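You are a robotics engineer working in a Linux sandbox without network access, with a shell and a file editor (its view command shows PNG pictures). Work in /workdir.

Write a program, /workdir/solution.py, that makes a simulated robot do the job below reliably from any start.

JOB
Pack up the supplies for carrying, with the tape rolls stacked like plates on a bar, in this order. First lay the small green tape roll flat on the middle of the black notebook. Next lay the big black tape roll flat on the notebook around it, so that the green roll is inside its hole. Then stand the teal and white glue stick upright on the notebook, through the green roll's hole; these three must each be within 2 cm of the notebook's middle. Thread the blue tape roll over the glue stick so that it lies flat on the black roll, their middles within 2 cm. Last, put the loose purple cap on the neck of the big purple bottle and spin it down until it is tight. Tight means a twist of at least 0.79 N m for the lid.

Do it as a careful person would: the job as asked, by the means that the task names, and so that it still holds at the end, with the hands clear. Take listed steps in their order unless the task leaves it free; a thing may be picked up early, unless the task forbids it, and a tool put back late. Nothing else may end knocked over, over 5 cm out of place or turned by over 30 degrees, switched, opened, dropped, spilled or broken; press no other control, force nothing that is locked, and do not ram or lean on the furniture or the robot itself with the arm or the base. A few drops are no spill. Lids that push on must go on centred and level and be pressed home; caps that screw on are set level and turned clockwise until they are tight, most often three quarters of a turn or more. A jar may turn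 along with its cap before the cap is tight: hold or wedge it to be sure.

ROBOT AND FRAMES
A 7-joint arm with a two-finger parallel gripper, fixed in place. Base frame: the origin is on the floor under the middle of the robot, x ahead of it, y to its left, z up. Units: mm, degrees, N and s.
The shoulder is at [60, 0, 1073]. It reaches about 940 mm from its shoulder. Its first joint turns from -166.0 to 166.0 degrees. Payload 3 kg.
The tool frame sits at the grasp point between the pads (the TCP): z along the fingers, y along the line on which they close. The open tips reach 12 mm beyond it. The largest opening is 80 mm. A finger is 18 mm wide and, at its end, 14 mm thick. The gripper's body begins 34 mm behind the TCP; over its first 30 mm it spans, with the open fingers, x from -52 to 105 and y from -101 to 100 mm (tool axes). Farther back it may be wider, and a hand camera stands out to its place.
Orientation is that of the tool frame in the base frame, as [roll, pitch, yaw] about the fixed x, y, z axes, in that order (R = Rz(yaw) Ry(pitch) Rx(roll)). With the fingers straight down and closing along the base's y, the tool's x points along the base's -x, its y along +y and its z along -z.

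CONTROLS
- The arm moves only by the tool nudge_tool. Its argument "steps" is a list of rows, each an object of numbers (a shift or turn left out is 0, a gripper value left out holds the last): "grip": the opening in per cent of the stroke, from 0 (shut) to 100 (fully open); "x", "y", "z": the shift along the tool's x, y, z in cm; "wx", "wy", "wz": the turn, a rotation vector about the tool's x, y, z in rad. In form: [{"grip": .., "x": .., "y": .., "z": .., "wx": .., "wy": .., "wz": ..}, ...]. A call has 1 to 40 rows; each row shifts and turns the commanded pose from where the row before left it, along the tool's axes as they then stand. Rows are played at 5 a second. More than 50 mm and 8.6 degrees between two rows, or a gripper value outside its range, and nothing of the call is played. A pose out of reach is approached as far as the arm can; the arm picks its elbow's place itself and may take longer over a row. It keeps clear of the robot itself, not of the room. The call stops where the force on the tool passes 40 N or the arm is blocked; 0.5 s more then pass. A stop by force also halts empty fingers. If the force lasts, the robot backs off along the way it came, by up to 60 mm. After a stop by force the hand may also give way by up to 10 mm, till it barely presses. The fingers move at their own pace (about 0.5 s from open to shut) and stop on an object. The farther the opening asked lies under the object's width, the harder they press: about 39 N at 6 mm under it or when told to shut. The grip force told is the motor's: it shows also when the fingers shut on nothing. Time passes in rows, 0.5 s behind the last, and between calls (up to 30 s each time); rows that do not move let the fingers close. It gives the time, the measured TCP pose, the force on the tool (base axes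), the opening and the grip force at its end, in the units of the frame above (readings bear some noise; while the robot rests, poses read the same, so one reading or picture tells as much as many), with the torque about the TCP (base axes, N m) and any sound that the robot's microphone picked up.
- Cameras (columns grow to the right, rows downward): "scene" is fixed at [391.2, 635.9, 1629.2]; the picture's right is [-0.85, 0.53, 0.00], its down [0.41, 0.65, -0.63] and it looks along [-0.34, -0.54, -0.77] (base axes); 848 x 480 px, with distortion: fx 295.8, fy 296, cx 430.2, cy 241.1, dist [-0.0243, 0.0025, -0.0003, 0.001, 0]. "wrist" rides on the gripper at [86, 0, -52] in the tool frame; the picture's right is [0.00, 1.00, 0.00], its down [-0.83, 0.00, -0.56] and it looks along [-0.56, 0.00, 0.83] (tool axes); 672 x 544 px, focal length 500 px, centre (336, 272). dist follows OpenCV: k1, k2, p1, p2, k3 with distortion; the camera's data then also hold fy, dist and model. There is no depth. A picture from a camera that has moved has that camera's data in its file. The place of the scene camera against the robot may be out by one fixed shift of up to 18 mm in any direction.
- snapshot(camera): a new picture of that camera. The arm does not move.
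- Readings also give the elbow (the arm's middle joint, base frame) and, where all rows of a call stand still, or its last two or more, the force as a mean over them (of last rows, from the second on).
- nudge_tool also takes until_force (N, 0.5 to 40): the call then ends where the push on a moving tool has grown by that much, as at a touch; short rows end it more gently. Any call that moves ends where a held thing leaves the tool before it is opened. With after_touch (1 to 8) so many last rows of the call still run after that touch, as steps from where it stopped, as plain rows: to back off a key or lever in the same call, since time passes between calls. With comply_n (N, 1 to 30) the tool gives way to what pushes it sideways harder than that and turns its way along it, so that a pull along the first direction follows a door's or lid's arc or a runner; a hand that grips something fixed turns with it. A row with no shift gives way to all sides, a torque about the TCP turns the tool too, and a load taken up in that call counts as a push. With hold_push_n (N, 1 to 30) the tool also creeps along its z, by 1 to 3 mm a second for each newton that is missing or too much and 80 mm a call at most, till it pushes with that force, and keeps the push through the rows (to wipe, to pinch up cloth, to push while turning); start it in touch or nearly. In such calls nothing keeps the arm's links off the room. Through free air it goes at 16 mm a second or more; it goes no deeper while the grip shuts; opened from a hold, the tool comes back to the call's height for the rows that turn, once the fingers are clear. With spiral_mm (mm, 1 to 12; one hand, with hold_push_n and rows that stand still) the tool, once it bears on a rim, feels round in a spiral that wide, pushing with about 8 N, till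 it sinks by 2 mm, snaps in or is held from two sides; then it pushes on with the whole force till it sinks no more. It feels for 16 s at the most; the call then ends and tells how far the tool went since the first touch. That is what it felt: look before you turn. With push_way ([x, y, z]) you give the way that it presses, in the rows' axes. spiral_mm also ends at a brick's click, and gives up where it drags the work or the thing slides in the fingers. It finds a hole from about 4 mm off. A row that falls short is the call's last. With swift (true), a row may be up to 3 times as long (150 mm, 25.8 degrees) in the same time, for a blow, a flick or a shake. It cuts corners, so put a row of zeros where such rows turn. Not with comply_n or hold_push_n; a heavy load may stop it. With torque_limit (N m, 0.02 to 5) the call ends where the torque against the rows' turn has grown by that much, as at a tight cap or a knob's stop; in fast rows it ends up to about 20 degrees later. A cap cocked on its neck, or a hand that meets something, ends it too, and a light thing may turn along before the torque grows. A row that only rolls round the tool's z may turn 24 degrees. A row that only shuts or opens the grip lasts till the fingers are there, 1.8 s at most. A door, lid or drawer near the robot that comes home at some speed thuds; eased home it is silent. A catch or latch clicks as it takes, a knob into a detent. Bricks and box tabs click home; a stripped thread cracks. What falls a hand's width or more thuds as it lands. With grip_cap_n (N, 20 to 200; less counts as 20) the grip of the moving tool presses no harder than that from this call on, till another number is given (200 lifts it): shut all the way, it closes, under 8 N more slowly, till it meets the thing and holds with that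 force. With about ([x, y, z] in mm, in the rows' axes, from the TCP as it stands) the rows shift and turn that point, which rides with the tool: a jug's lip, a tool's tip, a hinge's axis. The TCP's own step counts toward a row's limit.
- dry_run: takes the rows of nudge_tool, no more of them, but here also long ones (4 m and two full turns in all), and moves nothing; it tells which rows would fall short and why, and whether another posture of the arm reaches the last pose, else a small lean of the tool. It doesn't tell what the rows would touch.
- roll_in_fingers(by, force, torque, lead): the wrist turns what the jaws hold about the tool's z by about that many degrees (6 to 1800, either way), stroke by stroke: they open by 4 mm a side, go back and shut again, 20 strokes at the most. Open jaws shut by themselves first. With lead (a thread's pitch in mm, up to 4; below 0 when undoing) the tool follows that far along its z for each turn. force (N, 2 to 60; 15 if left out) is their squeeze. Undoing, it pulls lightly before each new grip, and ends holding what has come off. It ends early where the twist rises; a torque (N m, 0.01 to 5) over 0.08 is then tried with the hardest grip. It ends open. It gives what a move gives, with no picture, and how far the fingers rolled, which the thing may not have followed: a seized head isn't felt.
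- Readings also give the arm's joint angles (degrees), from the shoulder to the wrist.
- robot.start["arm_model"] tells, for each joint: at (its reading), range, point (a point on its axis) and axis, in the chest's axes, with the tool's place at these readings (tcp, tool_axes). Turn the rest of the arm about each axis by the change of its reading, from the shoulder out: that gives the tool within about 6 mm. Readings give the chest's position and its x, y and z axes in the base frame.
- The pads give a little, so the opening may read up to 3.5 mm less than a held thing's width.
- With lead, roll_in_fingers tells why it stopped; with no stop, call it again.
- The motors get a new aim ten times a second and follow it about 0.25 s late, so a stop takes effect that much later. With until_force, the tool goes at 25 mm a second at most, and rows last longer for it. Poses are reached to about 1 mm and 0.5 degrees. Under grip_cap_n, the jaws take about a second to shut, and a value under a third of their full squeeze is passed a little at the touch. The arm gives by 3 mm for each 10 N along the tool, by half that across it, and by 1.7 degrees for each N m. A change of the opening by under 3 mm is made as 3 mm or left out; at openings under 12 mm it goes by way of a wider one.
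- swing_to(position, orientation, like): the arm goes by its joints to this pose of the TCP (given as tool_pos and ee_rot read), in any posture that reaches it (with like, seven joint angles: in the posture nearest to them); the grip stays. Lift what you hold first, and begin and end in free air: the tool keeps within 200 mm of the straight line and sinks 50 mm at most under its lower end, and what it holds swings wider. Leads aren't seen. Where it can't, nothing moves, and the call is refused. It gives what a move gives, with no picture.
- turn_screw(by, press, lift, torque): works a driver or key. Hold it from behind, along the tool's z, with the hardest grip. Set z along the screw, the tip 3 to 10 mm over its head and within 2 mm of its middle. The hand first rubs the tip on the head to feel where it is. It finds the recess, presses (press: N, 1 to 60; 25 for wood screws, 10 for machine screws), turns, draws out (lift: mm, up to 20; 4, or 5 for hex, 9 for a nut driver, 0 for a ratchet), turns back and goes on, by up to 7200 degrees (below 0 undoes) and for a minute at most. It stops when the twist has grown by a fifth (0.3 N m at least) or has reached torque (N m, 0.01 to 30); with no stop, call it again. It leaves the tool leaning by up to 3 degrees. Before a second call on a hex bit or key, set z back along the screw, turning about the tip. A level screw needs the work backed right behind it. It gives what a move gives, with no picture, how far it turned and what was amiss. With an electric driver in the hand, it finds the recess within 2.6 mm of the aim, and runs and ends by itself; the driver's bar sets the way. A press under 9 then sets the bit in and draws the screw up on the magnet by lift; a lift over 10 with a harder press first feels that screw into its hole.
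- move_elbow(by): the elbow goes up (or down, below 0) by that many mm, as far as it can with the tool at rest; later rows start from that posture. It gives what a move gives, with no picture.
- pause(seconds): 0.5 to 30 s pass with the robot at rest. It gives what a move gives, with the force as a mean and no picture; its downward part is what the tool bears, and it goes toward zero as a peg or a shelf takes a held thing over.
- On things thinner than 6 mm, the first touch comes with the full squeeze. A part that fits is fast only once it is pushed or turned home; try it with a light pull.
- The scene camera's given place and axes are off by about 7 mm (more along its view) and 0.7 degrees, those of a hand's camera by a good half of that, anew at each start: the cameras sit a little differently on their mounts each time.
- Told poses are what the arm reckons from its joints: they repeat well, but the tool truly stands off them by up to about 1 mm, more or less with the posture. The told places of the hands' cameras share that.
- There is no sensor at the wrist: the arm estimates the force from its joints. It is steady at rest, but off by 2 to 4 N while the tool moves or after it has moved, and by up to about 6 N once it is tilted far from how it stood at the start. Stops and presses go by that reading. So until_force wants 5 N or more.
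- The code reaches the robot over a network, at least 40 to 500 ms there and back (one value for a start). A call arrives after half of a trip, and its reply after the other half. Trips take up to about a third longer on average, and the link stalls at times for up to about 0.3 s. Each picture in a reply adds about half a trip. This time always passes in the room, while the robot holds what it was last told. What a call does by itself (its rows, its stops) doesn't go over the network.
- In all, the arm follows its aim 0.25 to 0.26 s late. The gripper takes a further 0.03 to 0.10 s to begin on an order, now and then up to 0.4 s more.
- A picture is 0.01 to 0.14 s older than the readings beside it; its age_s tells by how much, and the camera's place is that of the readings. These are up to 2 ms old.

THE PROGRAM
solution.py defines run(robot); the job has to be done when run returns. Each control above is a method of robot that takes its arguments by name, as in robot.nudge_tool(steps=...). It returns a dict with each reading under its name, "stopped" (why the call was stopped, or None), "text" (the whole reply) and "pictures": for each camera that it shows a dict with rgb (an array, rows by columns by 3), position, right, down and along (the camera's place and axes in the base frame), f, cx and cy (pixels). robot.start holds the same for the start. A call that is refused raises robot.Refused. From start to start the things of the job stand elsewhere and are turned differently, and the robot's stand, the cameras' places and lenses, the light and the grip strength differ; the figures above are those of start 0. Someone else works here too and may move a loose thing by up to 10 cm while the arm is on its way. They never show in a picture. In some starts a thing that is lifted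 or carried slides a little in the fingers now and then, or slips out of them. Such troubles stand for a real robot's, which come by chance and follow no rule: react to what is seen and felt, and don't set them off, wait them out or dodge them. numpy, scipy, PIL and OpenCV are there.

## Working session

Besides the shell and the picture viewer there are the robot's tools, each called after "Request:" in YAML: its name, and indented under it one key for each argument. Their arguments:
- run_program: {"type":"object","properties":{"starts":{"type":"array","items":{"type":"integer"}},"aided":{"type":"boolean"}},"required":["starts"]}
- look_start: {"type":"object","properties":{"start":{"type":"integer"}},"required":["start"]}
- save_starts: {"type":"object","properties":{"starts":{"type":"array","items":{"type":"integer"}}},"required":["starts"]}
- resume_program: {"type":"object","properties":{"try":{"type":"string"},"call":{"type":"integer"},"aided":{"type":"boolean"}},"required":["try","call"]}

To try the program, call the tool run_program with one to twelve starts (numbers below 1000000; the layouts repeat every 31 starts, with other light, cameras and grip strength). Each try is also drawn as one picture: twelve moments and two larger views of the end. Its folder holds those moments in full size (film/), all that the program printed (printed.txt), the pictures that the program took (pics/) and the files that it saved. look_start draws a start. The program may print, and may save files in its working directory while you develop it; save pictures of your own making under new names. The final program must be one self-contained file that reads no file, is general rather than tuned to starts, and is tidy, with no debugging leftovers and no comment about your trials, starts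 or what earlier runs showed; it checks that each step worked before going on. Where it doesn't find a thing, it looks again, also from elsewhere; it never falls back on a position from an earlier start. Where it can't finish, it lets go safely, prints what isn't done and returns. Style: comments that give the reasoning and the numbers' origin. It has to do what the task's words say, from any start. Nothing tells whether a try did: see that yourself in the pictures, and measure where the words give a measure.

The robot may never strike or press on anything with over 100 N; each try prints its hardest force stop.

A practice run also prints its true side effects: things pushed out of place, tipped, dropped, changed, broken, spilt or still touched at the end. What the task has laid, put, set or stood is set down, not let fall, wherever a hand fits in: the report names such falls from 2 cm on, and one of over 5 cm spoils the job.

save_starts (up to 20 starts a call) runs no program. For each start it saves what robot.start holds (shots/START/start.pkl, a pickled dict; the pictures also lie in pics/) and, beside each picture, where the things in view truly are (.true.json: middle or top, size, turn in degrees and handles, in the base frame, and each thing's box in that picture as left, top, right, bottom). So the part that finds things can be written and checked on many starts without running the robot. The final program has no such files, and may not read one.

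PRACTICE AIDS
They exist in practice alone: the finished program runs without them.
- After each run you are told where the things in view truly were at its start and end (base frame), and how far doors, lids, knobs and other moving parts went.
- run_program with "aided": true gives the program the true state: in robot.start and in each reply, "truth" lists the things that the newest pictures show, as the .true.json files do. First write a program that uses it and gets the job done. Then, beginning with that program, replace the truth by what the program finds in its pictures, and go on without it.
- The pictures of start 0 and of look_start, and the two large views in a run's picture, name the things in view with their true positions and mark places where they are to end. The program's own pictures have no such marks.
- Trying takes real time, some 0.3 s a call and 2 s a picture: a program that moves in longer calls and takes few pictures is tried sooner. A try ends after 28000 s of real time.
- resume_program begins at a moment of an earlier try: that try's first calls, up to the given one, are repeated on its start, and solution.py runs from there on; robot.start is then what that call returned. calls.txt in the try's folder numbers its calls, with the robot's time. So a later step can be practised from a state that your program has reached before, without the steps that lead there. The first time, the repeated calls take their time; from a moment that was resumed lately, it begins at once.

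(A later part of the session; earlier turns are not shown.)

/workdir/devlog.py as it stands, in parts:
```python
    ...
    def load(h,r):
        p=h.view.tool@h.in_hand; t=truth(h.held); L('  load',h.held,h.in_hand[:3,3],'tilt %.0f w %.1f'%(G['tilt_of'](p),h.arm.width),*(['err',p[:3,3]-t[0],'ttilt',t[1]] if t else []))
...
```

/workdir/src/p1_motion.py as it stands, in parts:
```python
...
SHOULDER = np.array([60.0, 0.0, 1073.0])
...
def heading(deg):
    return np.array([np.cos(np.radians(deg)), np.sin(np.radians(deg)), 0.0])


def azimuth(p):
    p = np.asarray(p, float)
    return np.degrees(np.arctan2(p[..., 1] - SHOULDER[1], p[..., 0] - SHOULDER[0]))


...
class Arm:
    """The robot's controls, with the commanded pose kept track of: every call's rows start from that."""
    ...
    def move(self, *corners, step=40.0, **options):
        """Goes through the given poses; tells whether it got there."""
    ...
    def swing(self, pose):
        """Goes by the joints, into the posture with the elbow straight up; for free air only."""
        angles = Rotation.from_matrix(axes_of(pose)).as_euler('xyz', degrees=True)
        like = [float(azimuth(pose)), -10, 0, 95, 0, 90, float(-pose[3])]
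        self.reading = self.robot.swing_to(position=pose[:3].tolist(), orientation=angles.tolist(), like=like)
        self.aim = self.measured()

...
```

```bash
cd /workdir && cat src/p2_vision.py
```

```text
# Seeing. Everything is found with the hand camera by laying a model's outline over the picture.
# A place is a 4 x 4 matrix: a thing's axes (z along its own axis) and its middle.

def place_of(centre, axes=np.eye(3)):
    centre, axes = np.asarray(centre, float), np.asarray(axes, float)
    place = np.zeros(np.broadcast_shapes(centre.shape[:-1], axes.shape[:-2]) + (4, 4))
    place[..., :3, :3], place[..., :3, 3], place[..., 3, 3] = axes, centre, 1
    return place


def tool_place(q):
    return place_of(np.asarray(q)[..., :3], axes_of(q))


def apply(place, points):
    return points @ np.swapaxes(place[..., :3, :3], -1, -2) + place[..., None, :3, 3]


def tilt_of(place):
    return float(np.degrees(np.arccos(np.clip(place[2, 2], -1, 1))))


# The hand camera's right, down and viewing axes and its place in the tool frame, as specified.
MOUNT = place_of([86.3, 0, -52.3], np.array([[0, 1, 0], [-0.8264, 0, -0.5631], [-0.5631, 0, 0.8264]]).T)


def ramp(x, none, full):
    return np.clip((x - none) / (full - none), 0, 1)


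# Colours are told by r = log(R/G) and b = log(B/G), which shade and exposure leave alone. Under the room's
# warm light (r, b) is about: wood (0.4, -0.5), grey and white (0.15, -0.1), green tape (-0.35, -0.55),
# teal (-0.5, -0.05), blue tape (-0.2, 0.45), purple (0.5, 0.6). Each ramp lies between two of these.
COLOURS = {
    'green': lambda r, b, v: ramp(r, 0.22, -0.1) * ramp(b, -0.18, -0.36),
    'teal': lambda r, b, v: ramp(r, 0.0, -0.3) * ramp(b, -0.42, -0.25) * ramp(b, 0.25, 0.12),
    'blue': lambda r, b, v: ramp(b - r, -0.1, 0.4) * ramp(b, 0.0, 0.2),
    'purple': lambda r, b, v: ramp(b, -0.1, 0.3) * ramp(r, 0.05, 0.25),
    'grey': lambda r, b, v: ramp(r - b, 0.62, 0.36) * ramp(r - b, -0.15, 0.0) * ramp(abs(r + b), 0.5, 0.3),
    'black': lambda r, b, v: COLOURS['grey'](r, b, v) * ramp(v, 190, 120),
    'white': lambda r, b, v: COLOURS['grey'](r, b, v) * ramp(v, 80, 130),
    'dark': lambda r, b, v: -np.log(v) / 0.6,   # an edge counts fully where one side is 1.8 times as bright
    'warm': lambda r, b, v: r - b,
    'wood': lambda r, b, v: ramp(r - b, 0.4, 0.6) * ramp(r, 0.15, 0.25) * ramp(r, 0.8, 0.65) * ramp(v, 45, 65),
}


class View:
    """A picture of the hand camera, with the hand and its load blanked out."""

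    def __init__(self, picture, mount_error=np.zeros(3), hand=()):
        told = place_of(picture['position'], np.array([picture[k] for k in ('right', 'down', 'along')]).T)
        self.tool = told @ np.linalg.inv(MOUNT)
        self.camera = self.tool @ place_of(mount_error) @ MOUNT
        self.focal, self.middle = picture['f'], np.array([picture['cx'], picture['cy']]) - 0.5
        smooth = cv2.GaussianBlur(picture['rgb'].astype(np.float32), (0, 0), 0.8) + 6   # 6 tames grain in the dark
        red, green, blue = cv2.split(smooth)
        self.channels = np.log(red / green), np.log(blue / green), red
        self.maps = {}
        self.free = np.ones(red.shape, np.float32)
        self.free = self.without([apply(self.tool, corners) for corners in hand]).free

    def pixels(self, local):
        return (local[..., :2] * (self.focal / np.maximum(local[..., 2:], 1)) + self.middle).astype(np.float32)

    def without(self, solids):
        """The same view with the given solids, each the hull of some points, blanked out as well."""
        view = copy.copy(self)
        view.free = self.free.copy()
        for corners in solids:
            local = apply(np.linalg.inv(self.camera), corners)
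            if local[:, 2].max() > 1:
                cv2.fillConvexPoly(view.free, cv2.convexHull(np.clip(self.pixels(local), -2e4, 2e4).astype(np.int32)), 0)
        return view

    def sample(self, colour, pixels):
        if colour != 'free' and colour not in self.maps:
            self.maps[colour] = COLOURS[colour](*self.channels).astype(np.float32)
        return np.vstack([cv2.remap(self.maps.get(colour, self.free), part, None, cv2.INTER_LINEAR)
                          for part in np.array_split(pixels, len(pixels) // 30000 + 1)])

    def at(self, colour, points):
        return self.sample(colour, self.pixels(apply(np.linalg.inv(self.camera), points)))


def finger_corners(opening):
    """Boxes round the fingertips and the thicker fingers behind them, with 1 mm to spare."""
    return [np.array([(x, side * (opening / 2 + y), z) for x in (-half, half) for y in (-1, thick) for z in span])
            for side in (-1, 1) for half, thick, span in ((10.5, 15, (-7, 10.5)), (12, 27, (-30, -6)))]


class Shape:
    """A thing's edges and faces, in its own axes.

    An edge point has the thing's colour on its inner side and something else on its outer side. It shows
    when just one of the two surfaces that meet there faces the camera."""

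    def __init__(self, colour, radius, height, hole=0.0):
        self.colour, self.radius, self.height, self.hole = colour, radius, height, hole
        self.edges = []
        self.faces = np.zeros((0, 3))   # points that must show the thing's colour

    def edge(self, colour, points, outward, first, second=np.zeros(3)):
        self.edges.append((colour, *(np.broadcast_to(v, points.shape) for v in (points, outward, first, second))))
        return self

    def wall(self, colour, rim, outward, top=None, bottom=None, sides=()):
        """The outline of an upright wall: the far part of its top, the near part of its foot, its flanks."""
        if top is not None:
            self.edge(colour, rim + top * UP, outward, outward, UP)
        if bottom is not None:
            self.edge(colour, rim + bottom * UP, outward, outward, -UP)
        for z in sides:
            self.edge(colour, rim + z * UP, outward, outward + np.roll(outward, 1, 0), outward + np.roll(outward, -1, 0))
        return self

    def showing(self, *points):
        self.faces = np.vstack(points)
        return self


def circle(count):
    return np.array([heading(a) for a in np.arange(count) * 360 / count])


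def rounded_box(length, width, corner, per_side):
    """Points round a rectangle with rounded corners, and the outward directions there."""
    points, outward = [], []
    half = np.array([length / 2 - corner, width / 2 - corner, 0])
    for way in (0, 90, 180, 270):
        ends = [half * np.sign(heading(way + a)) for a in (-45, 45)]
        bend = [heading(way + a) for a in (15, 30, 45, 60, 75) if corner > 10]
        points += [p + corner * heading(way) for p in np.linspace(*ends, per_side + 2)[1:-1]]
        points += [ends[1] + corner * w for w in bend]
        outward += [heading(way)] * per_side + bend
    return np.array(points), np.array(outward)


def roll_shape(colour, radius, height, hole):
    """A roll of tape; the pale card core, 3 mm thick round the hole, is its clearest mark."""
    ring, top, core = circle(48), height / 2 * UP, hole + 3.1
    shape = Shape(colour, radius, height, hole).showing(circle(16) * (radius + core) / 2 + top)
    shape.edge(colour, ring * core + top, -ring, UP).edge('dark', ring * core + top, -ring, UP)
    if colour == 'black':   # its glossy flank mirrors the counter, so only its top has an outline
        return shape.edge(colour, ring * (radius - 0.3) + top, ring, UP)
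    return shape.wall(colour, ring * (radius - 0.3), ring, height / 2, -height / 2)


def make_shapes():
    """The things of the job, in mm. Outlines are where the colour ends, a little inside glossy flanks."""
    ring = circle(36)
    glue = Shape('teal', 12.5, 97).showing(np.outer([36, 42, 46], UP), circle(6) * 7 + 44 * UP)
    glue.wall('teal', ring * 11.8, ring, 47.2).wall('teal', ring * 11.3, ring, sides=np.linspace(16, 42, 5))
    glue.edge('teal', ring * 12 + 12.6 * UP, -UP, ring)
    glue.wall('white', ring * 11.8, ring, bottom=-48.5).wall('white', ring * 12.3, ring, sides=np.linspace(-42, 6, 6))
    cap = Shape('purple', 29, 40).showing(circle(8) * 22, circle(8) * 22 + 18 * UP)
    cap.wall('purple', ring * 28.2, ring, 18.8, -20, np.linspace(-16, 14, 5))
    notebook = Shape('black', 130, 13).showing(rounded_box(120, 180, 10, 3)[0], rounded_box(50, 80, 10, 2)[0])
    notebook.wall('black', *rounded_box(148, 207, 0, 16), 6.5, -6.5)
    # The bottle's origin is the middle of its foot; the mouth is a shape of its own, on the same axis.
    bottle = Shape('purple', 85, 0).showing(np.outer(np.arange(150, 240, 10), UP))
    bottle.wall('purple', *rounded_box(160, 90, 28, 5), bottom=2, sides=(30, 60, 90, 120))
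    mouth = Shape('purple', 26, 0).showing(circle(12) * 22 - 20 * UP).edge('dark', ring * 25.7, ring, UP)
    # In the hand, little of the black roll's top is in sight, and its flank stands out against the counter.
    held_black = roll_shape('black', 57.5, 48, 38).wall('dark', circle(48) * 57.2, circle(48), None, -24, (-12, 0, 12))
    return {'green': roll_shape('green', 31, 19, 17.3), 'black': roll_shape('black', 57.5, 48, 38),
            'blue': roll_shape('blue', 56, 25, 38), 'glue': glue, 'cap': cap, 'notebook': notebook,
            'bottle': bottle, 'mouth': mouth, 'held black': held_black}


SHAPES = make_shapes()
MOUTH_HEIGHT = 252.5   # above the bottle's foot
# How much of an outline must be borne out. Teal is the glue stick's alone, but its white half is often in shade;
# the bottle has many purple curves that resemble its mouth.
GOOD_MATCH = collections.defaultdict(lambda: 0.48, glue=0.38, mouth=0.6)


def outline_match(view, shape, places, slack, need=0.6):
    """For each place, how well the outline fits to within `slack` mm (0 to 1), and the share of it in sight.

    Hidden parts count as misses only as far as less than the share `need` is in sight."""
    local = np.linalg.inv(view.camera) @ places
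    eye = -np.einsum('nji,nj->ni', local[:, :3, :3], local[:, :3, 3])
    total, seen, due = np.zeros((3, len(places)))
    for colour, points, outward, first, second in shape.edges:
        shows = (eye @ first.T > np.sum(points * first, 1)) != (eye @ second.T > np.sum(points * second, 1))
        used = shows.any(0)
        if not used.any():
            continue
        shows, centres = shows[:, used], apply(local, points[used])
        # Probes at mixed distances give the match a peak rather than a plateau.
        reach = np.maximum(slack * np.resize([0.5, 1.3, 0.9], used.sum()), 1.3 * centres[..., 2] / view.focal)
        step = reach[..., None] * (outward[used] @ local[:, :3, :3].transpose(0, 2, 1))
        inner, outer = view.pixels(centres - step), view.pixels(centres + step)
        free = shows & (view.sample('free', inner) + view.sample('free', outer) > 1.99)
        total += np.sum(free * np.clip(view.sample(colour, inner) - view.sample(colour, outer), -0.5, 1), 1)
        seen += free.sum(1)
        due += shows.sum(1)
    return total / np.maximum(seen, need * due + 1e-9), seen / np.maximum(due, 1)


def face_match(view, shape, places):
    pixels = view.pixels(apply(np.linalg.inv(view.camera) @ places, shape.faces))
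    free = view.sample('free', pixels)
    return np.sum(free * view.sample(shape.colour, pixels), 1) / np.maximum(free.sum(1), 0.4 * len(shape.faces))


def refine(views, shape, place, spread, slacks=(3, 1.6, 0.8), need=0.6, frame=np.eye(3), pivot=None, prior=0.0):
    """Improves a place by the cross-entropy method; gives it with its match.

    `spread` holds the first search's width for shifts (mm) and turns about the pivot (degrees) in the
    axes of `frame`. With `prior`, moves that the picture does not ask for are avoided."""
    dice = np.random.default_rng(0)
    spread = np.asarray(spread, float)
    pivot = place[:3, 3] if pivot is None else pivot

    def moved(changes):
        spin = turn((changes * spread)[:, 3:] @ frame.T)
        centres = pivot + (changes * spread)[:, :3] @ frame.T + spin @ (place[:3, 3] - pivot)
        return place_of(centres, spin @ place[:3, :3])

    def match(changes, slack):
        matches, shares = np.array([outline_match(v, shape, moved(changes), slack, need) for v in views]).swapaxes(0, 1)
        return np.sum(matches * shares, 0) / np.maximum(shares.sum(0), 1e-9)

    mean, scatter = np.zeros(6), np.eye(6)
    for slack in np.repeat(slacks, 4):
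        changes = dice.multivariate_normal(mean, scatter, 200) * (spread > 0)
        best = changes[np.argsort(prior * np.sum(changes ** 2, 1) - match(changes, slack))[:24]]
        scatter = 0.8 * (best - mean).T @ (best - mean) / len(best) + 0.2 * scatter + 1e-5 * np.eye(6)
        mean = best.mean(0)
    return moved(mean[None])[0], float(match(mean[None], slacks[-1])[0])


def search(view, shape, level, yaws=(0,), axes=np.eye(3), around=None, within=1100.0, need=0.6):
    """The best few places for a thing whose middle is at the height `level`, with their matches."""
    step = max(3.0, shape.radius / 12)
    around = view.camera[:3, 3] if around is None else around
    span = np.arange(-within, within + 1, step)
    grid = np.stack(np.meshgrid(around[0] + span, around[1] + span, level), -1)[:, :, 0]
    # Only places near pixels of the thing's colour are worth a try.
    heart = axes @ shape.faces.mean(0)
    hits = (view.at(shape.colour, grid + heart[2] * UP) > 0.5) & (view.at('free', grid + heart[2] * UP) > 0.5)
    size = int(2 * np.linalg.norm(shape.faces @ axes.T - heart[2] * UP, axis=1).min() / step) + 3
    centres = grid[ndimage.maximum_filter(hits, size)]
    if not len(centres):
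        return []
    places = np.concatenate([place_of(centres, turn(yaw * UP) @ axes) for yaw in yaws])
    places = places[face_match(view, shape, places) > 0.6]
    if not len(places):
        return []
    matches = np.concatenate([outline_match(view, shape, part, 1.2 * step, need)[0]
                              for part in np.array_split(places, len(places) // 4000 + 1)])
    found = []
    while len(found) < 3 and matches.max() > 0.25:
        best = places[np.argmax(matches)]
        found.append((best, matches.max()))
        matches[np.linalg.norm(places[:, :2, 3] - best[:2, 3], axis=1) < shape.radius] = 0
    return found


def calibrate(pictures, opening):
    """The shift of the camera from its told place, in tool axes, from where the dark finger pads show.

    In the mean of several pictures the fingers stay sharp while the room blurs away."""
    view = View({**pictures[0], 'rgb': np.mean([p['rgb'] for p in pictures], 0)})
    pads = Shape('dark', 0, 0)
    for side in (-1, 1):
        back = np.linspace([9.4, side * (opening / 2 + 8.7), -6], [9.4, side * (opening / 2 + 8.7), 7], 18)
        tip = np.linspace([9.4, side * (opening / 2 + 2), 9.2], [9.4, side * (opening / 2 + 7.5), 9.2], 12)
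        pads.edge('dark', back, [0, side, 0], [1, 0, 0]).edge('dark', tip, UP, [1, 0, 0])
    place, match = refine([view], pads, view.tool, [4, 4, 4, 0, 0, 0], (5, 2.5, 1, 0.4), 0.9, view.tool[:3, :3])
    return -(np.linalg.inv(view.tool) @ place)[:3, 3], match
```

```bash
cd /workdir && cat src/p3_bench.py; cat dev.py; cat stub_stack.py | head -120
```

```text
def stacked_height(*names):
    return sum(SHAPES[name].height for name in names)


# The heights above the counter at which a thing may rest.
SUPPORTS = (0, stacked_height('notebook'), stacked_height('notebook', 'green'), stacked_height('notebook', 'black'))


def corners_of(name, place, spare):
    """Points whose hull covers a thing, with `spare` mm all round."""
    shape = SHAPES[name]
    if name == 'notebook':
        return apply(place, rounded_box(155 + 2 * spare, 210 + 2 * spare, 0, 2)[0])
    if name == 'mouth':
        body = rounded_box(165 + 2 * spare, 92 + 2 * spare, 28, 2)[0] - MOUTH_HEIGHT * UP
        return apply(place, np.vstack([body, body + 200 * UP, circle(8) * (32 + spare) + 2 * spare * UP]))
    return apply(place, np.vstack([circle(16) * (shape.radius + spare) + end * (shape.height / 2 + spare) * UP
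                                   for end in (-1, 1)]))


def parts_of(name, place):
    """A thing as convex parts: a roll is cut into sectors, so that its hole stays open."""
    shape = SHAPES[name]
    if not shape.hole:
        return [corners_of(name, place, 1)]
    return [apply(place, np.array([radius * heading(way + side) + end * shape.height / 2 * UP for side in (0, 20)
                                   for radius in (shape.hole, shape.radius) for end in (-1, 1)]))
            for way in range(0, 360, 20)]


def level_grid(step, level):
    """Points of a level plane over all that the arm can reach."""
    span = np.arange(-1100, 1100, step)
    return np.stack(np.meshgrid(SHOULDER[0] + span, SHOULDER[1] + span, level), -1)[:, :, 0]


def counter_height(views):
    """The height at which neighbouring pictures agree best on the grain of the wood."""
    def agreement(level):
        grid, grains = level_grid(5.0, level), []
        for view in views:
            shade, wood = view.at('dark', grid), cv2.erode(view.at('wood', grid) * view.at('free', grid), np.ones((5, 5)))
            grains.append(np.clip(shade - cv2.GaussianBlur(shade, (0, 0), 1.5), -0.05, 0.05) * wood)
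        return sum(np.sum(a * b) for a, b in zip(grains, grains[1:]))

    rough = max(np.arange(700, 1060, 10.0), key=agreement)   # from a low table up to the shoulder
    return float(max(rough + np.arange(-8, 9, 2), key=agreement))


class Bench:
    """What is known of the counter and of the things on it."""

    def __init__(self, views):
        self.level = counter_height(views)
        self.places = {}                  # where each thing was last seen; the bottle goes by its mouth
        self.clutter = np.zeros((0, 4))   # posts that cover everything else
        grid = level_grid(10.0, self.level)
        # The varnished wood is far more orange than floor and walls.
        warmth = np.max([view.at('warm', grid) * (view.at('free', grid) > 0.99) for view in views], 0)
        patches = ndimage.label(ndimage.binary_opening(warmth > np.percentile(warmth[warmth > 0], 90) - 0.3, iterations=2))[0]
        largest = patches == 1 + np.argmax(np.bincount(patches.ravel())[1:])
        self.edge = ConvexHull(grid[largest][:, :2]).equations
        # The big rolls' known sizes tell their distance, and so the counter's height, to about 2 mm.
        levels = [self.level]
        for name in ('black', 'blue'):
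            for view in views if self.find_afar(name, views) else ():
                place, match = refine([view], SHAPES[name], self.places[name], [6, 6, 8, 0, 0, 0], (5, 3, 1.6, 1), 0.9)
                levels += [place[2, 3] - SHAPES[name].height / 2] * (match >= GOOD_MATCH[name])
        self.level = float(np.median(levels))

    def overhang(self, points):
        """How far points lie beyond the counter's edge; below 0 over the counter."""
        return np.max(points[..., :2] @ self.edge[:, :2].T + self.edge[:, 2], -1)

    def resting_level(self, name):
        return self.level + (MOUTH_HEIGHT if name == 'mouth' else SHAPES[name].height / 2)

    def find_afar(self, name, views):
        """Looks for a thing on the counter in wide views; tells whether it was there."""
        shape, oblong = SHAPES[name], name == 'notebook'
        found = [refine([view], shape, place, [4, 4, 0, 0, 0, 4 * oblong], (4, 2.5)) for view in views
                 for place, _ in search(view, shape, self.resting_level(name), range(0, 180, 10) if oblong else (0,))
                 if self.overhang(place[:3, 3]) < 0]
        place, match = max(found, key=lambda pair: pair[1], default=(None, 0))
        if match >= GOOD_MATCH[name]:
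            self.note(name, place, views)
        return match >= GOOD_MATCH[name]

    def unhidden(self, view, name, target):
        """The view without whatever stands before the named thing, if its middle is at `target`."""
        eye = view.camera[:3, 3]
        solids = [part for other, place in self.places.items() if other != name for part in parts_of(other, place)]
        return view.without([part for part in solids if part[:, 2].max() > target[2] - SHAPES[name].height / 2 + 25
                             and flat_distance(part.mean(0), eye) < flat_distance(target, eye) + 10])

    def share_in_sight(self, name, view):
        return outline_match(self.unhidden(view, name, self.places[name][:3, 3]), SHAPES[name], self.places[name][None], 2)[1][0]

    def find_near(self, name, view):
        """Looks for a thing in a close view, where it should be and else round about; tells whether it was there."""
        shape, believed, oblong = SHAPES[name], self.places[name], name == 'notebook'
        # The notebook has a ragged spiral on one side, and is too large to be all in sight.
        slacks, need = ((6, 4, 3), 0.3) if oblong else ((4, 2, 1), 0.45)

        def fit(place):
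            clear = self.unhidden(view, name, place[:3, 3])
            level = place_of(place[:3, 3], turn(azimuth(place[:3, 0] + SHOULDER) * UP))
            best = refine([clear], shape, level, [4, 4, 2.5 * (not oblong), 0, 0, 2 * oblong], slacks, need)
            if name in ('notebook', 'mouth') or best[1] > 0.85:
                return best
            # Only a clearly better fit shows that the thing leans.
            leaning = refine([clear], shape, place, [5, 5, 6, 7, 7, 0], (7, 5) + slacks, need)
            return leaning if leaning[1] > best[1] + 0.12 and tilt_of(leaning[0]) > 4 else best

        place, match = fit(believed)
        if match < GOOD_MATCH[name] + 0.1:
            rises = (0,) if name in ('notebook', 'mouth') else SUPPORTS
            others = [found for rise in rises for found in search(
                view, shape, self.resting_level(name) + rise, range(0, 180, 10) if oblong else (0,),
                around=believed[:3, 3], within=300, need=need)]
            others.sort(key=lambda pair: -pair[1])
            place, match = max([(place, match)] + [fit(other) for other, _ in others[:3]], key=lambda pair: pair[1])
        if match < GOOD_MATCH[name]:
            return False
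        rise = place[2, 3] - self.resting_level(name)
        support = min(SUPPORTS, key=lambda height: abs(height - rise))
        if tilt_of(place) < 1 and abs(rise - support) < 7:
            # Against the wood a roll's outline is sharp enough to improve the counter's height. Everywhere
            # else the height of what a thing rests on is better known than its distance from the camera.
            self.level += rise / 2 * (support == 0 and shape.hole > 0)
            place = place_of([*place[:2, 3], self.resting_level(name) + support], place[:3, :3])
            place = refine([self.unhidden(view, name, place[:3, 3])], shape, place, [2, 2, 0, 0, 0, 0], slacks[1:], need)[0]
        self.note(name, place, [view])
        return True

    def note(self, name, place, views):
        if name == 'mouth':
            # The round mouth tells nothing of how the bottle is turned; its body does.
            if name in self.places and flat_distance(place[:3, 3], self.places[name][:3, 3]) < 20:
                place = place_of(place[:3, 3], self.places[name][:3, :3])
            else:
                feet = place_of(place[:3, 3] - MOUTH_HEIGHT * UP, turn(np.outer(range(0, 180, 4), UP)))
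                matches = np.sum([np.prod(outline_match(view, SHAPES['bottle'], feet, 8), 0) for view in views], 0)
                place = place_of(place[:3, 3], feet[np.argmax(matches), :3, :3])
        self.places[name] = place

    def map_clutter(self, views):
        """Covers all other things with posts: a column is taken as filled for as long as no view sees wood through it."""
        views = [view.without([corners_of(name, place, 10) for name, place in self.places.items()]) for view in views]
        grid = level_grid(10.0, self.level)

        def sight(points):
            free = np.array([view.at('free', points) > 0.99 for view in views])
            return free, np.any(free & np.array([view.at('wood', points) > 0.5 for view in views]), 0)

        bare = ndimage.binary_erosion(sight(grid)[1]).astype(np.uint8)
        filled, top = self.overhang(grid) < -10, np.zeros(bare.shape)
        stands = np.zeros_like(filled)
        for height in range(10, 300, 10):
            points = grid + height * UP
            free, clear = sight(points)
            filled &= ~clear & (free.sum(0) >= 2)
            top[filled] = height
            # A flat cloth fills columns too, but only a standing thing hides wood that another view sees.
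            for view, sees in zip(views, free):
                eye = view.camera[:3, 3]
                behind = eye + (points - eye) * (eye[2] - self.level) / (eye[2] - self.level - height)
                cells = ((behind - grid[0, 0])[..., :2] / 10).astype(np.float32)
                stands |= filled & sees & (cv2.remap(bare, cells, None, cv2.INTER_NEAREST) > 0)
        tops = ndimage.maximum_filter(top * stands * (top >= 30), 2)[::2, ::2]
        spots = grid[::2, ::2][tops > 0] - 5
        self.clutter = np.column_stack([spots[:, :2], np.full(len(spots), 20), self.level + 10 + tops[tops > 0]])

    def posts(self, skip=(), floor=True):
        """All obstacles as posts. The floor is as high as the notebook, which also covers pens and the like."""
        posts = [(0, 0, 5000, self.level + stacked_height('notebook'))] if floor else []
        for name, place in self.places.items():
            if name == 'mouth':
                # The body is 165 x 92 mm and ends 17 mm under the mouth; the collar stands 31 mm over it.
                posts += [(*point[:2], 48, point[2]) for point in apply(place, np.array([[x, 0, -17] for x in (-38, 0, 38)]))]
                posts += [(*place[:2, 3], 32, place[2, 3] + 31)] * (name not in skip)
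            elif name != 'notebook' and name not in skip:
                points = corners_of(name, place, 0)
                posts.append((*place[:2, 3], np.linalg.norm(points[:, :2] - place[:2, 3], axis=1).max(), points[:, 2].max()))
        return np.vstack([np.reshape(posts, (-1, 4)), self.clutter])
import pickle, numpy as np, time
np.set_printoptions(precision=1,suppress=True,linewidth=170)
class Spy:
    """logs all calls and replies (with truth when aided)"""
    def __init__(s,robot):
        s._r=robot; s.start=robot.start; s.Refused=robot.Refused; s.log=[('start',{},robot.start)]; s.T={}; s.upd(robot.start); s.tag=''; s.verbose=False
    def upd(s,r):
        for t in r.get('truth',[]) or []: s.T[t['name']]=t
    def __getattr__(s,name):
        def f(**k):
            r=getattr(s._r,name)(**k); s.upd(r); r2=dict(r); r2['tag']=s.tag; r2['T']=dict(s.T); s.log.append((name,k,r2))
            if s.verbose and 'tool_pos' in r: print('   #%d'%(len(s.log)-1),r['time'],r['tool_pos'],r['ee_rot'],'F',r['ft_force'],'Tz',r['ft_torque'][2],'w',r['width'],(r['stopped'] or '')[:70],[k for k in r if 'reach' in k or 'sound' in k or 'hear' in k] or '')
            return r
        return f
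    def save(s): pickle.dump(s.log,open('log.pkl','wb'))
NAMES={'green':'insulating tape','black':'duct tape','blue':'masking tape','glue':'glue stick','notebook':'notebook','bottle':'laundry detergent','cap':'lid'}
import sys; sys.path.insert(0,'/workdir')
from dev import *
exec(open('/workdir/src/p1_motion.py').read())
def run(robot):
    robot=Spy(robot); arm=Arm(robot)
    def snap(tag): robot.tag=tag; robot.snapshot(camera='wrist')
    def tr(k):
        t=robot.T[NAMES[k]]; return np.array(t['centre']),t
    def tell(tag,k):
        c,t=tr(k); q=arm.measured(); print(tag,k,'t',arm.reading['time'],c,'tilt',t['tilt'],'in tool',axes_of(q).T@(c-q[:3]),'w',arm.width,'Fz',arm.reading['ft_force'][2],'z',round(q[2],1),(arm.reading['stopped'] or '')[:60])
    try:
        for a in (95,70,45,20,-5,-30,-55) if azimuth(arm.aim)>15 else (-55,-30,-5,20,45,70,95):
            p=SHOULDER+390*heading(a); arm.move(np.array([p[0],p[1],1380,0,0,3])); snap('survey')
        az=[azimuth(tr(k)[0]) for k in NAMES if NAMES[k] in robot.T]; A=np.linspace(min(az),max(az),4)
        for a in (A if a<0 else A[::-1]):
            p=SHOULDER+550*heading(a); arm.move(np.array([p[0],p[1],1330,0,0,0])); snap('far')
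        def posts(skip=()):
            P=[(0,0,5000,895)]
            for k,r in (('green',31),('black',58),('blue',56),('glue',13),('cap',29)):
                if k not in skip and NAMES[k] in robot.T: c,t=tr(k); P.append((c[0],c[1],r,t['foot_top_z'][1]))
            c,t=tr('bottle'); h=heading(t['yaw'])
            P+=[(*(c+h*d)[:2],48,1145) for d in (-38,0,38)]+[(c[0],c[1],32,1193)]
            return np.array(P)
        def best(cands,balls,P,h):
            cands=np.array(cands)
            g=np.min([clearance(raised(cands,dz),balls,P[1:] if dz==0 else P) for dz in (0,h/3,2*h/3,h)],0)
            g=np.minimum(g,clearance(cands,balls[balls[:,2]<-30],P)-5)
            sc=np.minimum(g,30)-abs(cands[:,3])*.03-abs(cands[:,4])*1.0-abs(cands[:,5])*.4
            i=int(np.argmax(sc)); print('  pick',cands[i],round(g[i],1)); return cands[i]
        def travel(b,balls,P):
            t=time.time(); c=plan(arm.aim,b,balls,P,lambda n:1+np.maximum(n[:,2]-1000,0)/200); print('  way',len(c),'top',c[:,2].max().round(),'%.1fs'%(time.time()-t))
            if not arm.move(*c,step=35): print('STOP',arm.reading['text'][-200:])
            r=arm.reading; off=np.cross(heading(azimuth(arm.aim)),np.array(r['elbow'])-SHOULDER)[2]
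            if abs(off)>30:
                arm.reading=r2=robot.move_elbow(by=120); print('  ELBOW',round(off),r['joint angles'],'->',r2['joint angles'],'dt',round(r2['time']-r['time'],1),np.array(r2['tool_pos'])-arm.aim[:3],r2['text'].split('\n')[-1][:100])
        todo=[('green',0,-4,80,62,0),('black',47.7,-8,42,19.5,0),('glue',0,-17,60,25,0),('blue',47,-3,40,18,48)]; lost=0
        while todo and lost<4:
            k,off,dz,op,wall,hp=job=todo.pop(0)
            for it in range(4):
                c,t=tr(k); top=t['foot_top_z'][1]; cands=[]
                for spin in range(-90,181,15):
                    for side in ((-1,1) if off else (0,)):
                        for pitch in range(-28,29,4):
                            ax=turn((azimuth(c)+spin)*UP)@turn([0,pitch,0])@DOWN
                            y=unit(ax[:,1]*[1,1,0]); cands.append(pose_of(np.array([*(c-side*off*y)[:2],top+dz]),ax))
                g=best(cands,hand_balls(op),posts([k]),75)
                travel(raised(g,75),hand_balls(80),posts()); arm.grip(op); snap('look '+k); tell('look',k)
                arm.move(raised(g,40)); snap('look '+k); tell('look',k)
                if np.linalg.norm(tr(k)[0]-c)<2: break
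                arm.move(raised(g,75))
            arm.move(raised(g,25)); arm.move(g,step=5,until_force=8); arm.grip(0); tell('gripped',k)
            arm.move(raised(g,20),step=10); snap('held '+k); tell('lifted',k)
            arm.move(raised(g,60),step=25); tell('up',k)
            if arm.width<5: print('LOST',k); robot.pause(seconds=3); snap('lost'); tell('lost',k); robot.snapshot(camera='scene'); lost+=1; todo=[job]+todo if tr(k)[1]['tilt']<10 and tr(k)[0][2]>900 else todo; continue
            q=arm.measured(); inhand=axes_of(q).T@(tr(k)[0]-q[:3]); size=tr(k)[1]['size']; dn=axes_of(q).T@-UP
            load=np.array([[*inhand,size[0]/2 if k!='glue' else 13]]+([[*(inhand+36*dn),13]] if k=='glue' else []))
            if off: load=np.array([[*(inhand+45*axes_of(q).T@heading(a)+dn*(size[2]/2-13)),13] for a in range(0,360,30)])
            balls=np.vstack([hand_balls(wall),load])
            tk={'green':'notebook','black':'green','glue':'green','blue':'glue'}[k]
            for it in range(3):
                goal=tr(tk)[0].copy(); goal[2]=923+hp+size[2]/2
                cands=[]
                for spin in range(-90,181,15):
                    ax=turn((azimuth(goal)+spin)*UP)@turn([0,g[5],0])@DOWN
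                    p=goal-ax@inhand
                    if k=='blue': p-=9*np.sign(inhand[1])*ax[:,1]
                    cands.append(pose_of(p,ax))
                done=['green','black','glue','blue']; done=done[:done.index(k)+1]
                h=70
                d=best(cands,balls,posts(done),h)
                v=raised(d,h if k!='green' else 150)
                if off:
                    v[:3]+=axes_of(d)[:,1]*95*np.sign(inhand[1])
                    if clearance(v,balls,posts([k]))[0]<10: v=raised(d,h); v[:2]-=axes_of(d)[:2,0]*70
                    if clearance(v,balls,posts([k]))[0]<10: v=raised(d,h)
                travel(v,balls,posts([k])); snap('over '+k); tell('over',k)
                travel(raised(d,h),balls,posts([k]))
                if flat_distance(tr(tk)[0],goal)<2: break
                print('MOVED',tk)
            if arm.width<5: print('LOST',k); robot.pause(seconds=3); snap('lost'); tell('lost',k); robot.snapshot(camera='scene'); lost+=1; todo=[job]+todo if tr(k)[1]['tilt']<10 and tr(k)[0][2]>900 else todo; continue
            q=arm.measured(); d[:2]+= (axes_of(q)@inhand-(tr(k)[0]-q[:3]))[:2]
            arm.move(d*1+[0,0,h,0,0,0]); arm.move(raised(d,25),step=15); snap('near '+k); tell('near',k)
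            arm.move(raised(d,-5),step=4,until_force=6); tell('touch',k)
            arm.grip(wall+(6 if k=='blue' else 14)); tell('open',k)
            arm.move(raised(arm.aim,40),step=12); arm.move(raised(arm.aim,60)); snap('after '+k); tell('after',k)
        arm.grip(80)
        c=tr('bottle')[0]
        cands=[np.array([*(c-pull*heading(azimuth(c)))[:2],1265,0,0,p]) for pull in (0,30,60) for p in (0,-8,-16,-24)]
        g=cands[int(np.argmax(np.minimum(clearance(np.array(cands),hand_balls(80),posts()),20)))]
        travel(g,hand_balls(80),posts()); snap('look bottle'); tell('look','bottle')
        if 'lid' in robot.T:
            c=tr('cap')[0]; g=best([np.array([c[0],c[1],934,s,0,p]) for s in range(-90,181,15) for p in range(-28,29,4)],hand_balls(80),posts(['cap']),75)
            travel(raised(g,75),hand_balls(80),posts()); snap('look cap'); tell('look','cap')
            arm.move(raised(g,40)); snap('look cap'); tell('look','cap')
            if flat_distance(tr('cap')[0],c)<2:
                arm.move(g,step=5,until_force=8); arm.grip(0); arm.move(raised(g,40),step=10); snap('held cap'); tell('held','cap')
                arm.move(raised(g,3),step=5,until_force=6); arm.move(g,step=3,until_force=6); arm.grip(80); arm.move(raised(g,75))
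    finally:
        robot.save()
```

```bash
cd /workdir && ls runs | tail -3; cat runs/025_start6/calls.txt | tail -5; cat runs/025_start6/printed.txt | tail -20; python3 - <<'E'
import pickle,glob,numpy as np
for f in sorted(glob.glob('runs/01*/log.pkl'))[:4]:
    L=pickle.load(open(f,'rb'))
    print(f)
    for n,k,r in L[:24]:
        if 'elbow' in r: print(n,r['time'],r['tool_pos'],r['joint angles'],r['elbow'])
E
```

```text
023_start6
024_start6
025_start6
1 0.9 s nudge_tool
           ~^^^^^^^^^^^^^
  File "solution.py", line 808, in survey
    near = self.sweep([(390, range(-55, 96, 25))])
  File "/workdir/devlog.py", line 18, in g
    try: r=f(self,*a,**k)
           ~^^^^^^^^^^^^^
  File "solution.py", line 799, in sweep
    self.arm.swing(np.array([*(SHOULDER + radius * heading(bearing))[:2], 1500 - 0.31 * radius, 0, 0, 2]))
    ~~~~~~~~~~~~~~^^^^^^^^^^^^^^^^^^^^^^^^^^^^^^^^^^^^^^^^^^^^^^^^^^^^^^^^^^^^^^^^^^^^^^^^^^^^^^^^^^^^^^^^
  File "solution.py", line 211, in swing
    self.reading = self.robot.swing_to(position=pose[:3].tolist(), orientation=angles.tolist(), like=like)
                   ~~~~~~~~~~~~~~~~~~~^^^^^^^^^^^^^^^^^^^^^^^^^^^^^^^^^^^^^^^^^^^^^^^^^^^^^^^^^^^^^^^^^^^^
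  File "/workdir/dev.py", line 11, in f
    r=getattr(s._r,name)(**k); s.upd(r); r2=dict(r); r2['tag']=s.tag; r2['T']=dict(s.T); s.log.append((name,k,r2))
    return self._answer()
           ~~~~~~~~~~~~^^
Refused: it found no way there; nothing moved
runs/016_start6/log.pklTraceback (most recent call last):
  File "<stdin>", line 5, in <module>
ValueError: too many values to unpack (expected 3)
```

```bash
cd /workdir && python3 - <<'E'
import pickle,glob,numpy as np
for f in sorted(glob.glob('runs/0*/log.pkl')):
    L=pickle.load(open(f,'rb'))
    if isinstance(L,list) and len(L[0])==3 and len(L)>100:
        print(f,len(L))
        if '6' in f[-12:] or '19' in f[-12:]:
          for n,k,r in L[:24]:
            if 'elbow' in r: print(n,r['time'],r['tool_pos'],r['joint angles'],r['elbow'])
E
```

```text
runs/018_start0/log.pkl 132
runs/018_start19/log.pkl 118
start 0.0 [254.7, 413.0, 1387.2] [63.3, -9.7, 1.2, 81.9, 0.2, 107.8, 64.6] [70.8, 25.9, 1397.9]
nudge_tool 4.5 [26.6, 388.6, 1380.7] [104.0, -19.9, -6.3, 92.4, -2.4, 110.3, 2.4] [75.9, -26.7, 1398.0]
nudge_tool 6.3 [193.8, 366.5, 1380.3] [94.0, -21.0, -17.1, 92.2, -5.7, 110.7, 6.1] [87.1, -38.1, 1396.2]
nudge_tool 7.9 [335.6, 275.5, 1380.1] [83.9, -23.3, -26.8, 92.2, -9.9, 111.3, 11.2] [91.0, -61.0, 1392.0]
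nudge_tool 9.8 [426.7, 133.0, 1379.7] [73.7, -26.7, -35.3, 91.7, -15.0, 113.0, 16.1] [83.2, -91.8, 1386.0]
nudge_tool 11.4 [449.0, -34.0, 1380.4] [64.5, -32.8, -42.1, 90.8, -21.7, 115.8, 23.2] [58.1, -131.9, 1372.1]
nudge_tool 13.0 [397.1, -195.6, 1380.1] [51.8, -39.9, -44.6, 90.3, -28.7, 119.4, 30.7] [8.1, -159.9, 1353.1]
nudge_tool 14.7 [283.4, -319.8, 1380.0] [37.4, -46.5, -45.1, 88.9, -34.6, 124.1, 37.6] [-54.9, -161.1, 1333.1]
nudge_tool 18.2 [607.8, 49.4, 1329.9] [114.8, -16.3, -94.7, 75.2, -16.4, 103.0, 10.9] [175.2, -52.1, 1373.9]
nudge_tool 20.0 [540.8, 267.0, 1329.8] [139.2, -16.0, -95.2, 75.1, -16.7, 103.1, 10.9] [185.0, -0.1, 1375.0]
nudge_tool 21.9 [392.9, 438.1, 1330.0] [163.1, -16.0, -95.6, 75.0, -16.3, 103.1, 11.0] [174.0, 51.1, 1375.1]
nudge_tool 24.2 [188.1, 534.8, 1329.8] [146.6, 12.7, -81.5, 75.9, 12.7, 101.7, -8.6] [37.0, 112.9, 1379.1]
nudge_tool 26.9 [273.9, 513.1, 999.7] [137.3, 19.4, -73.4, 121.2, 22.9, 55.4, -61.1] [20.2, 144.0, 1363.0]
runs/018_start6/log.pkl 132
start 0.0 [145.7, 462.8, 1358.3] [76.2, -9.9, 2.8, 86.9, 0.5, 103.0, 79.1] [62.0, 27.0, 1398.0]
nudge_tool 4.1 [25.6, 388.3, 1380.3] [97.9, -19.6, -2.0, 92.2, -0.8, 110.5, 0.6] [67.1, -28.1, 1397.9]
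nudge_tool 6.4 [193.3, 366.0, 1380.2] [88.2, -20.4, -13.0, 92.3, -4.1, 110.7, 4.7] [77.9, -36.1, 1397.0]
nudge_tool 8.7 [335.6, 275.2, 1379.6] [78.0, -22.3, -23.1, 92.4, -8.1, 111.0, 9.0] [80.9, -55.0, 1393.9]
nudge_tool 11.0 [426.4, 133.5, 1379.2] [68.2, -25.1, -32.4, 91.8, -12.8, 112.4, 14.1] [75.1, -83.1, 1388.9]
nudge_tool 13.4 [448.6, -34.4, 1379.4] [59.5, -30.7, -40.3, 91.3, -19.3, 114.7, 21.1] [51.8, -119.0, 1376.9]
nudge_tool 15.7 [397.7, -195.5, 1379.2] [47.7, -37.4, -44.1, 90.7, -26.2, 117.9, 28.1] [5.1, -145.8, 1360.1]
nudge_tool 18.0 [283.4, -318.9, 1379.7] [33.5, -44.0, -45.0, 89.7, -32.6, 122.3, 35.2] [-56.0, -147.0, 1340.7]
nudge_tool 22.7 [605.4, 69.1, 1328.7] [70.0, 7.7, -69.3, 76.2, 7.4, 101.0, -5.1] [157.0, 40.0, 1382.1]
nudge_tool 25.9 [531.5, 282.3, 1328.7] [80.8, 5.4, -53.9, 75.9, 4.4, 101.1, -2.9] [138.0, 65.9, 1382.9]
nudge_tool 28.6 [377.7, 448.0, 1329.4] [90.9, 4.1, -38.6, 75.9, 2.6, 101.1, -2.0] [109.9, 88.1, 1384.0]
nudge_tool 31.2 [170.1, 537.3, 1329.9] [99.9, 3.2, -22.6, 76.3, 1.3, 100.8, -0.8] [75.1, 98.1, 1384.2]
nudge_tool 35.5 [259.4, 397.3, 999.7] [84.7, -19.8, -23.2, 155.8, -29.1, 25.6, 37.6] [89.1, -38.0, 1396.0]
runs/019_start1/log.pkl 143
runs/019_start17/log.pkl 137
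runs/019_start19/log.pkl 150
start 0.0 [254.7, 413.0, 1387.2] [63.3, -9.7, 1.2, 81.9, 0.2, 107.8, 64.6] [70.8, 25.9, 1397.9]
nudge_tool 4.6 [25.6, 388.3, 1380.4] [103.9, -19.9, -6.3, 92.3, -2.3, 110.5, 2.3] [75.9, -26.7, 1398.0]
nudge_tool 6.3 [193.9, 365.9, 1380.2] [93.2, -20.9, -16.5, 92.3, -5.5, 110.7, 6.1] [86.1, -38.1, 1396.2]
nudge_tool 8.2 [336.1, 275.4, 1380.1] [83.3, -23.1, -26.4, 92.1, -9.7, 111.3, 10.6] [90.0, -60.0, 1393.0]
nudge_tool 9.8 [427.0, 132.7, 1379.6] [74.5, -27.3, -35.5, 92.0, -15.5, 112.8, 16.6] [83.2, -94.8, 1385.0]
nudge_tool 11.4 [448.7, -34.2, 1380.1] [64.4, -33.0, -41.9, 91.1, -21.9, 115.6, 23.6] [58.1, -131.9, 1372.1]
nudge_tool 13.1 [396.9, -195.9, 1379.8] [51.6, -39.9, -44.7, 90.3, -28.3, 119.3, 30.6] [8.1, -159.9, 1353.1]
nudge_tool 14.7 [283.5, -319.6, 1380.3] [37.0, -46.4, -44.9, 89.2, -34.7, 123.8, 37.3] [-55.9, -160.1, 1333.1]
nudge_tool 18.2 [607.6, 49.4, 1329.6] [115.0, -16.2, -94.8, 75.2, -16.8, 103.1, 11.1] [175.2, -51.1, 1373.9]
nudge_tool 20.1 [540.9, 266.7, 1329.8] [138.7, -16.0, -94.8, 75.3, -16.6, 102.9, 10.8] [185.0, -0.1, 1375.0]
nudge_tool 22.2 [392.2, 438.7, 1329.5] [162.4, -15.8, -94.9, 75.5, -16.3, 102.7, 10.7] [174.0, 50.1, 1375.1]
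nudge_tool 24.6 [187.5, 535.1, 1329.5] [145.7, 13.3, -81.2, 75.5, 13.3, 102.2, -9.0] [36.0, 114.9, 1378.1]
nudge_tool 27.5 [274.2, 513.2, 1000.1] [137.0, 19.7, -73.3, 120.8, 23.2, 56.0, -61.2] [19.2, 146.0, 1362.0]
runs/019_start2/log.pkl 136
runs/019_start24/log.pkl 131
runs/019_start3/log.pkl 145
runs/019_start4/log.pkl 128
runs/019_start5/log.pkl 130
runs/019_start7/log.pkl 132
runs/019_start8/log.pkl 131
```

```bash
cd /workdir && cat > solution.py <<'E'
import sys; sys.path.insert(0,'/workdir')
exec(open('/workdir/src/p1_motion.py').read())
def run(robot):
    arm=Arm(robot)
    def tell(t): r=arm.reading; print(t,r['time'],r['tool_pos'],r['joint angles'],round(np.cross(heading(azimuth(arm.aim)),np.array(r['elbow'])-SHOULDER)[2]))
    def P(b,r=390): return np.array([*(SHOULDER+r*heading(b))[:2],1500-.31*r,0,0,2])
    def sw(p,t):
        try: arm.swing(p); tell(t)
        except robot.Refused as e: print(t,'refused',e)
    sw(P(95),'first')
    arm.move(P(95)); tell('move')
    sw(P(95),'same')
    for b in (70,45,20): sw(P(b),'swing')
    for b in (-5,-30,-55):
        arm.move(P(b)); tell('move')
    arm.reading=robot.move_elbow(by=120); tell('elbow')
    arm.reading=robot.move_elbow(by=120); tell('elbow')
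    sw(P(-55),'same')
    sw(P(-40,550),'far')
    for b in (-10,20,50,80):
        arm.move(P(b,550)); tell('move')
        arm.reading=robot.move_elbow(by=120); tell('elbow')
E
```

```text
(no output)
```

Request:
run_program:
  starts: [6]
  aided: true

```text
start 6: the program ran to its end; ended at 36 s after 21 calls; force stops 0; side effects: none; picture: runs/026_start6/film.png
truly, at the start (base frame, mm): insulating tape middle [260.0, 397.0, 919.0], turned -143.0 degrees; notebook middle [509.0, 368.0, 916.0], turned 45.0 degrees; duct tape middle [808.0, 97.0, 934.0], turned 58.0 degrees; glue stick middle [473.0, 185.0, 958.0], turned 127.0 degrees; masking tape middle [605.0, 133.0, 922.0], turned -135.0 degrees; laundry detergent middle [363.0, 499.0, 1051.0], turned -150.0 degrees; lid middle [177.0, 573.0, 930.0], turned 45.0 degrees
truly, at the end (base frame, mm): insulating tape middle [260.0, 397.0, 919.0], turned -143.0 degrees; notebook middle [509.0, 368.0, 916.0], turned 45.0 degrees; duct tape middle [808.0, 97.0, 934.0], turned 58.0 degrees; glue stick middle [473.0, 185.0, 958.0], turned 127.0 degrees; masking tape middle [605.0, 133.0, 922.0], turned -135.0 degrees; laundry detergent middle [363.0, 499.0, 1051.0], turned -150.0 degrees; lid middle [177.0, 573.0, 930.0], turned 45.0 degrees
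first refused it found no way there; nothing moved
move 4.4 [26.2, 387.6, 1379.4] [100.9, -20.9, -4.2, 93.8, -1.5, 108.8, 1.5] -10
same refused it found no way there; nothing moved
swing 6.7 [194.1, 366.1, 1379.5] [67.7, -20.8, 1.6, 93.7, 0.5, 108.8, -0.8] 3
swing 8.3 [336.3, 275.2, 1379.3] [45.3, -20.5, -0.3, 93.5, -0.1, 109.1, -0.3] -1
swing 10.2 [426.2, 133.2, 1379.3] [19.5, -20.7, 0.4, 93.6, 0.1, 108.9, -0.2] 1
move 12.0 [448.2, -34.8, 1379.1] [9.2, -21.0, -10.2, 93.5, -3.5, 109.3, 3.9] -23
move 13.8 [396.7, -194.7, 1379.0] [-1.1, -22.6, -20.1, 93.5, -7.4, 109.7, 8.2] -48
move 15.7 [283.2, -319.2, 1379.3] [-11.3, -25.0, -29.3, 93.0, -12.0, 111.0, 13.0] -76
elbow 17.1 [283.3, -319.1, 1379.2] [-24.7, -22.6, -20.9, 93.2, -8.0, 110.0, 8.5] -51
elbow 18.2 [283.3, -319.1, 1379.3] [-24.6, -22.6, -20.9, 93.2, -8.1, 110.0, 8.5] -51
same 20.1 [283.5, -319.8, 1378.5] [-55.1, -20.6, 0.1, 93.7, 0.0, 108.9, -0.1] 0
far 21.9 [481.7, -353.4, 1329.3] [-46.1, 5.1, 6.6, 73.3, -0.4, 103.7, 0.4] -2
move 24.3 [601.6, -95.8, 1328.1] [-28.0, 5.5, 19.9, 73.2, -2.4, 103.9, 1.4] -7
elbow 25.5 [601.6, -95.7, 1329.3] [-28.0, 5.5, 19.9, 73.0, -2.3, 104.0, 1.5] -7
move 27.9 [576.2, 187.6, 1328.3] [-10.0, 5.9, 33.1, 73.3, -3.5, 103.9, 2.3] -12
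elbow 29.0 [576.1, 187.9, 1328.3] [-10.1, 5.9, 33.0, 73.4, -3.3, 103.9, 2.3] -12
move 31.4 [412.9, 421.1, 1327.8] [8.0, 7.0, 46.7, 73.5, -5.2, 103.8, 3.4] -18
elbow 32.5 [412.9, 421.0, 1327.8] [7.9, 6.9, 46.7, 73.6, -5.1, 103.8, 3.3] -19
move 34.9 [154.9, 541.5, 1328.3] [22.9, 11.0, 66.4, 73.0, -10.1, 104.6, 6.9] -37
elbow 36.0 [154.8, 541.5, 1328.5] [22.8, 10.8, 66.4, 73.1, -9.9, 104.5, 6.8] -36
```

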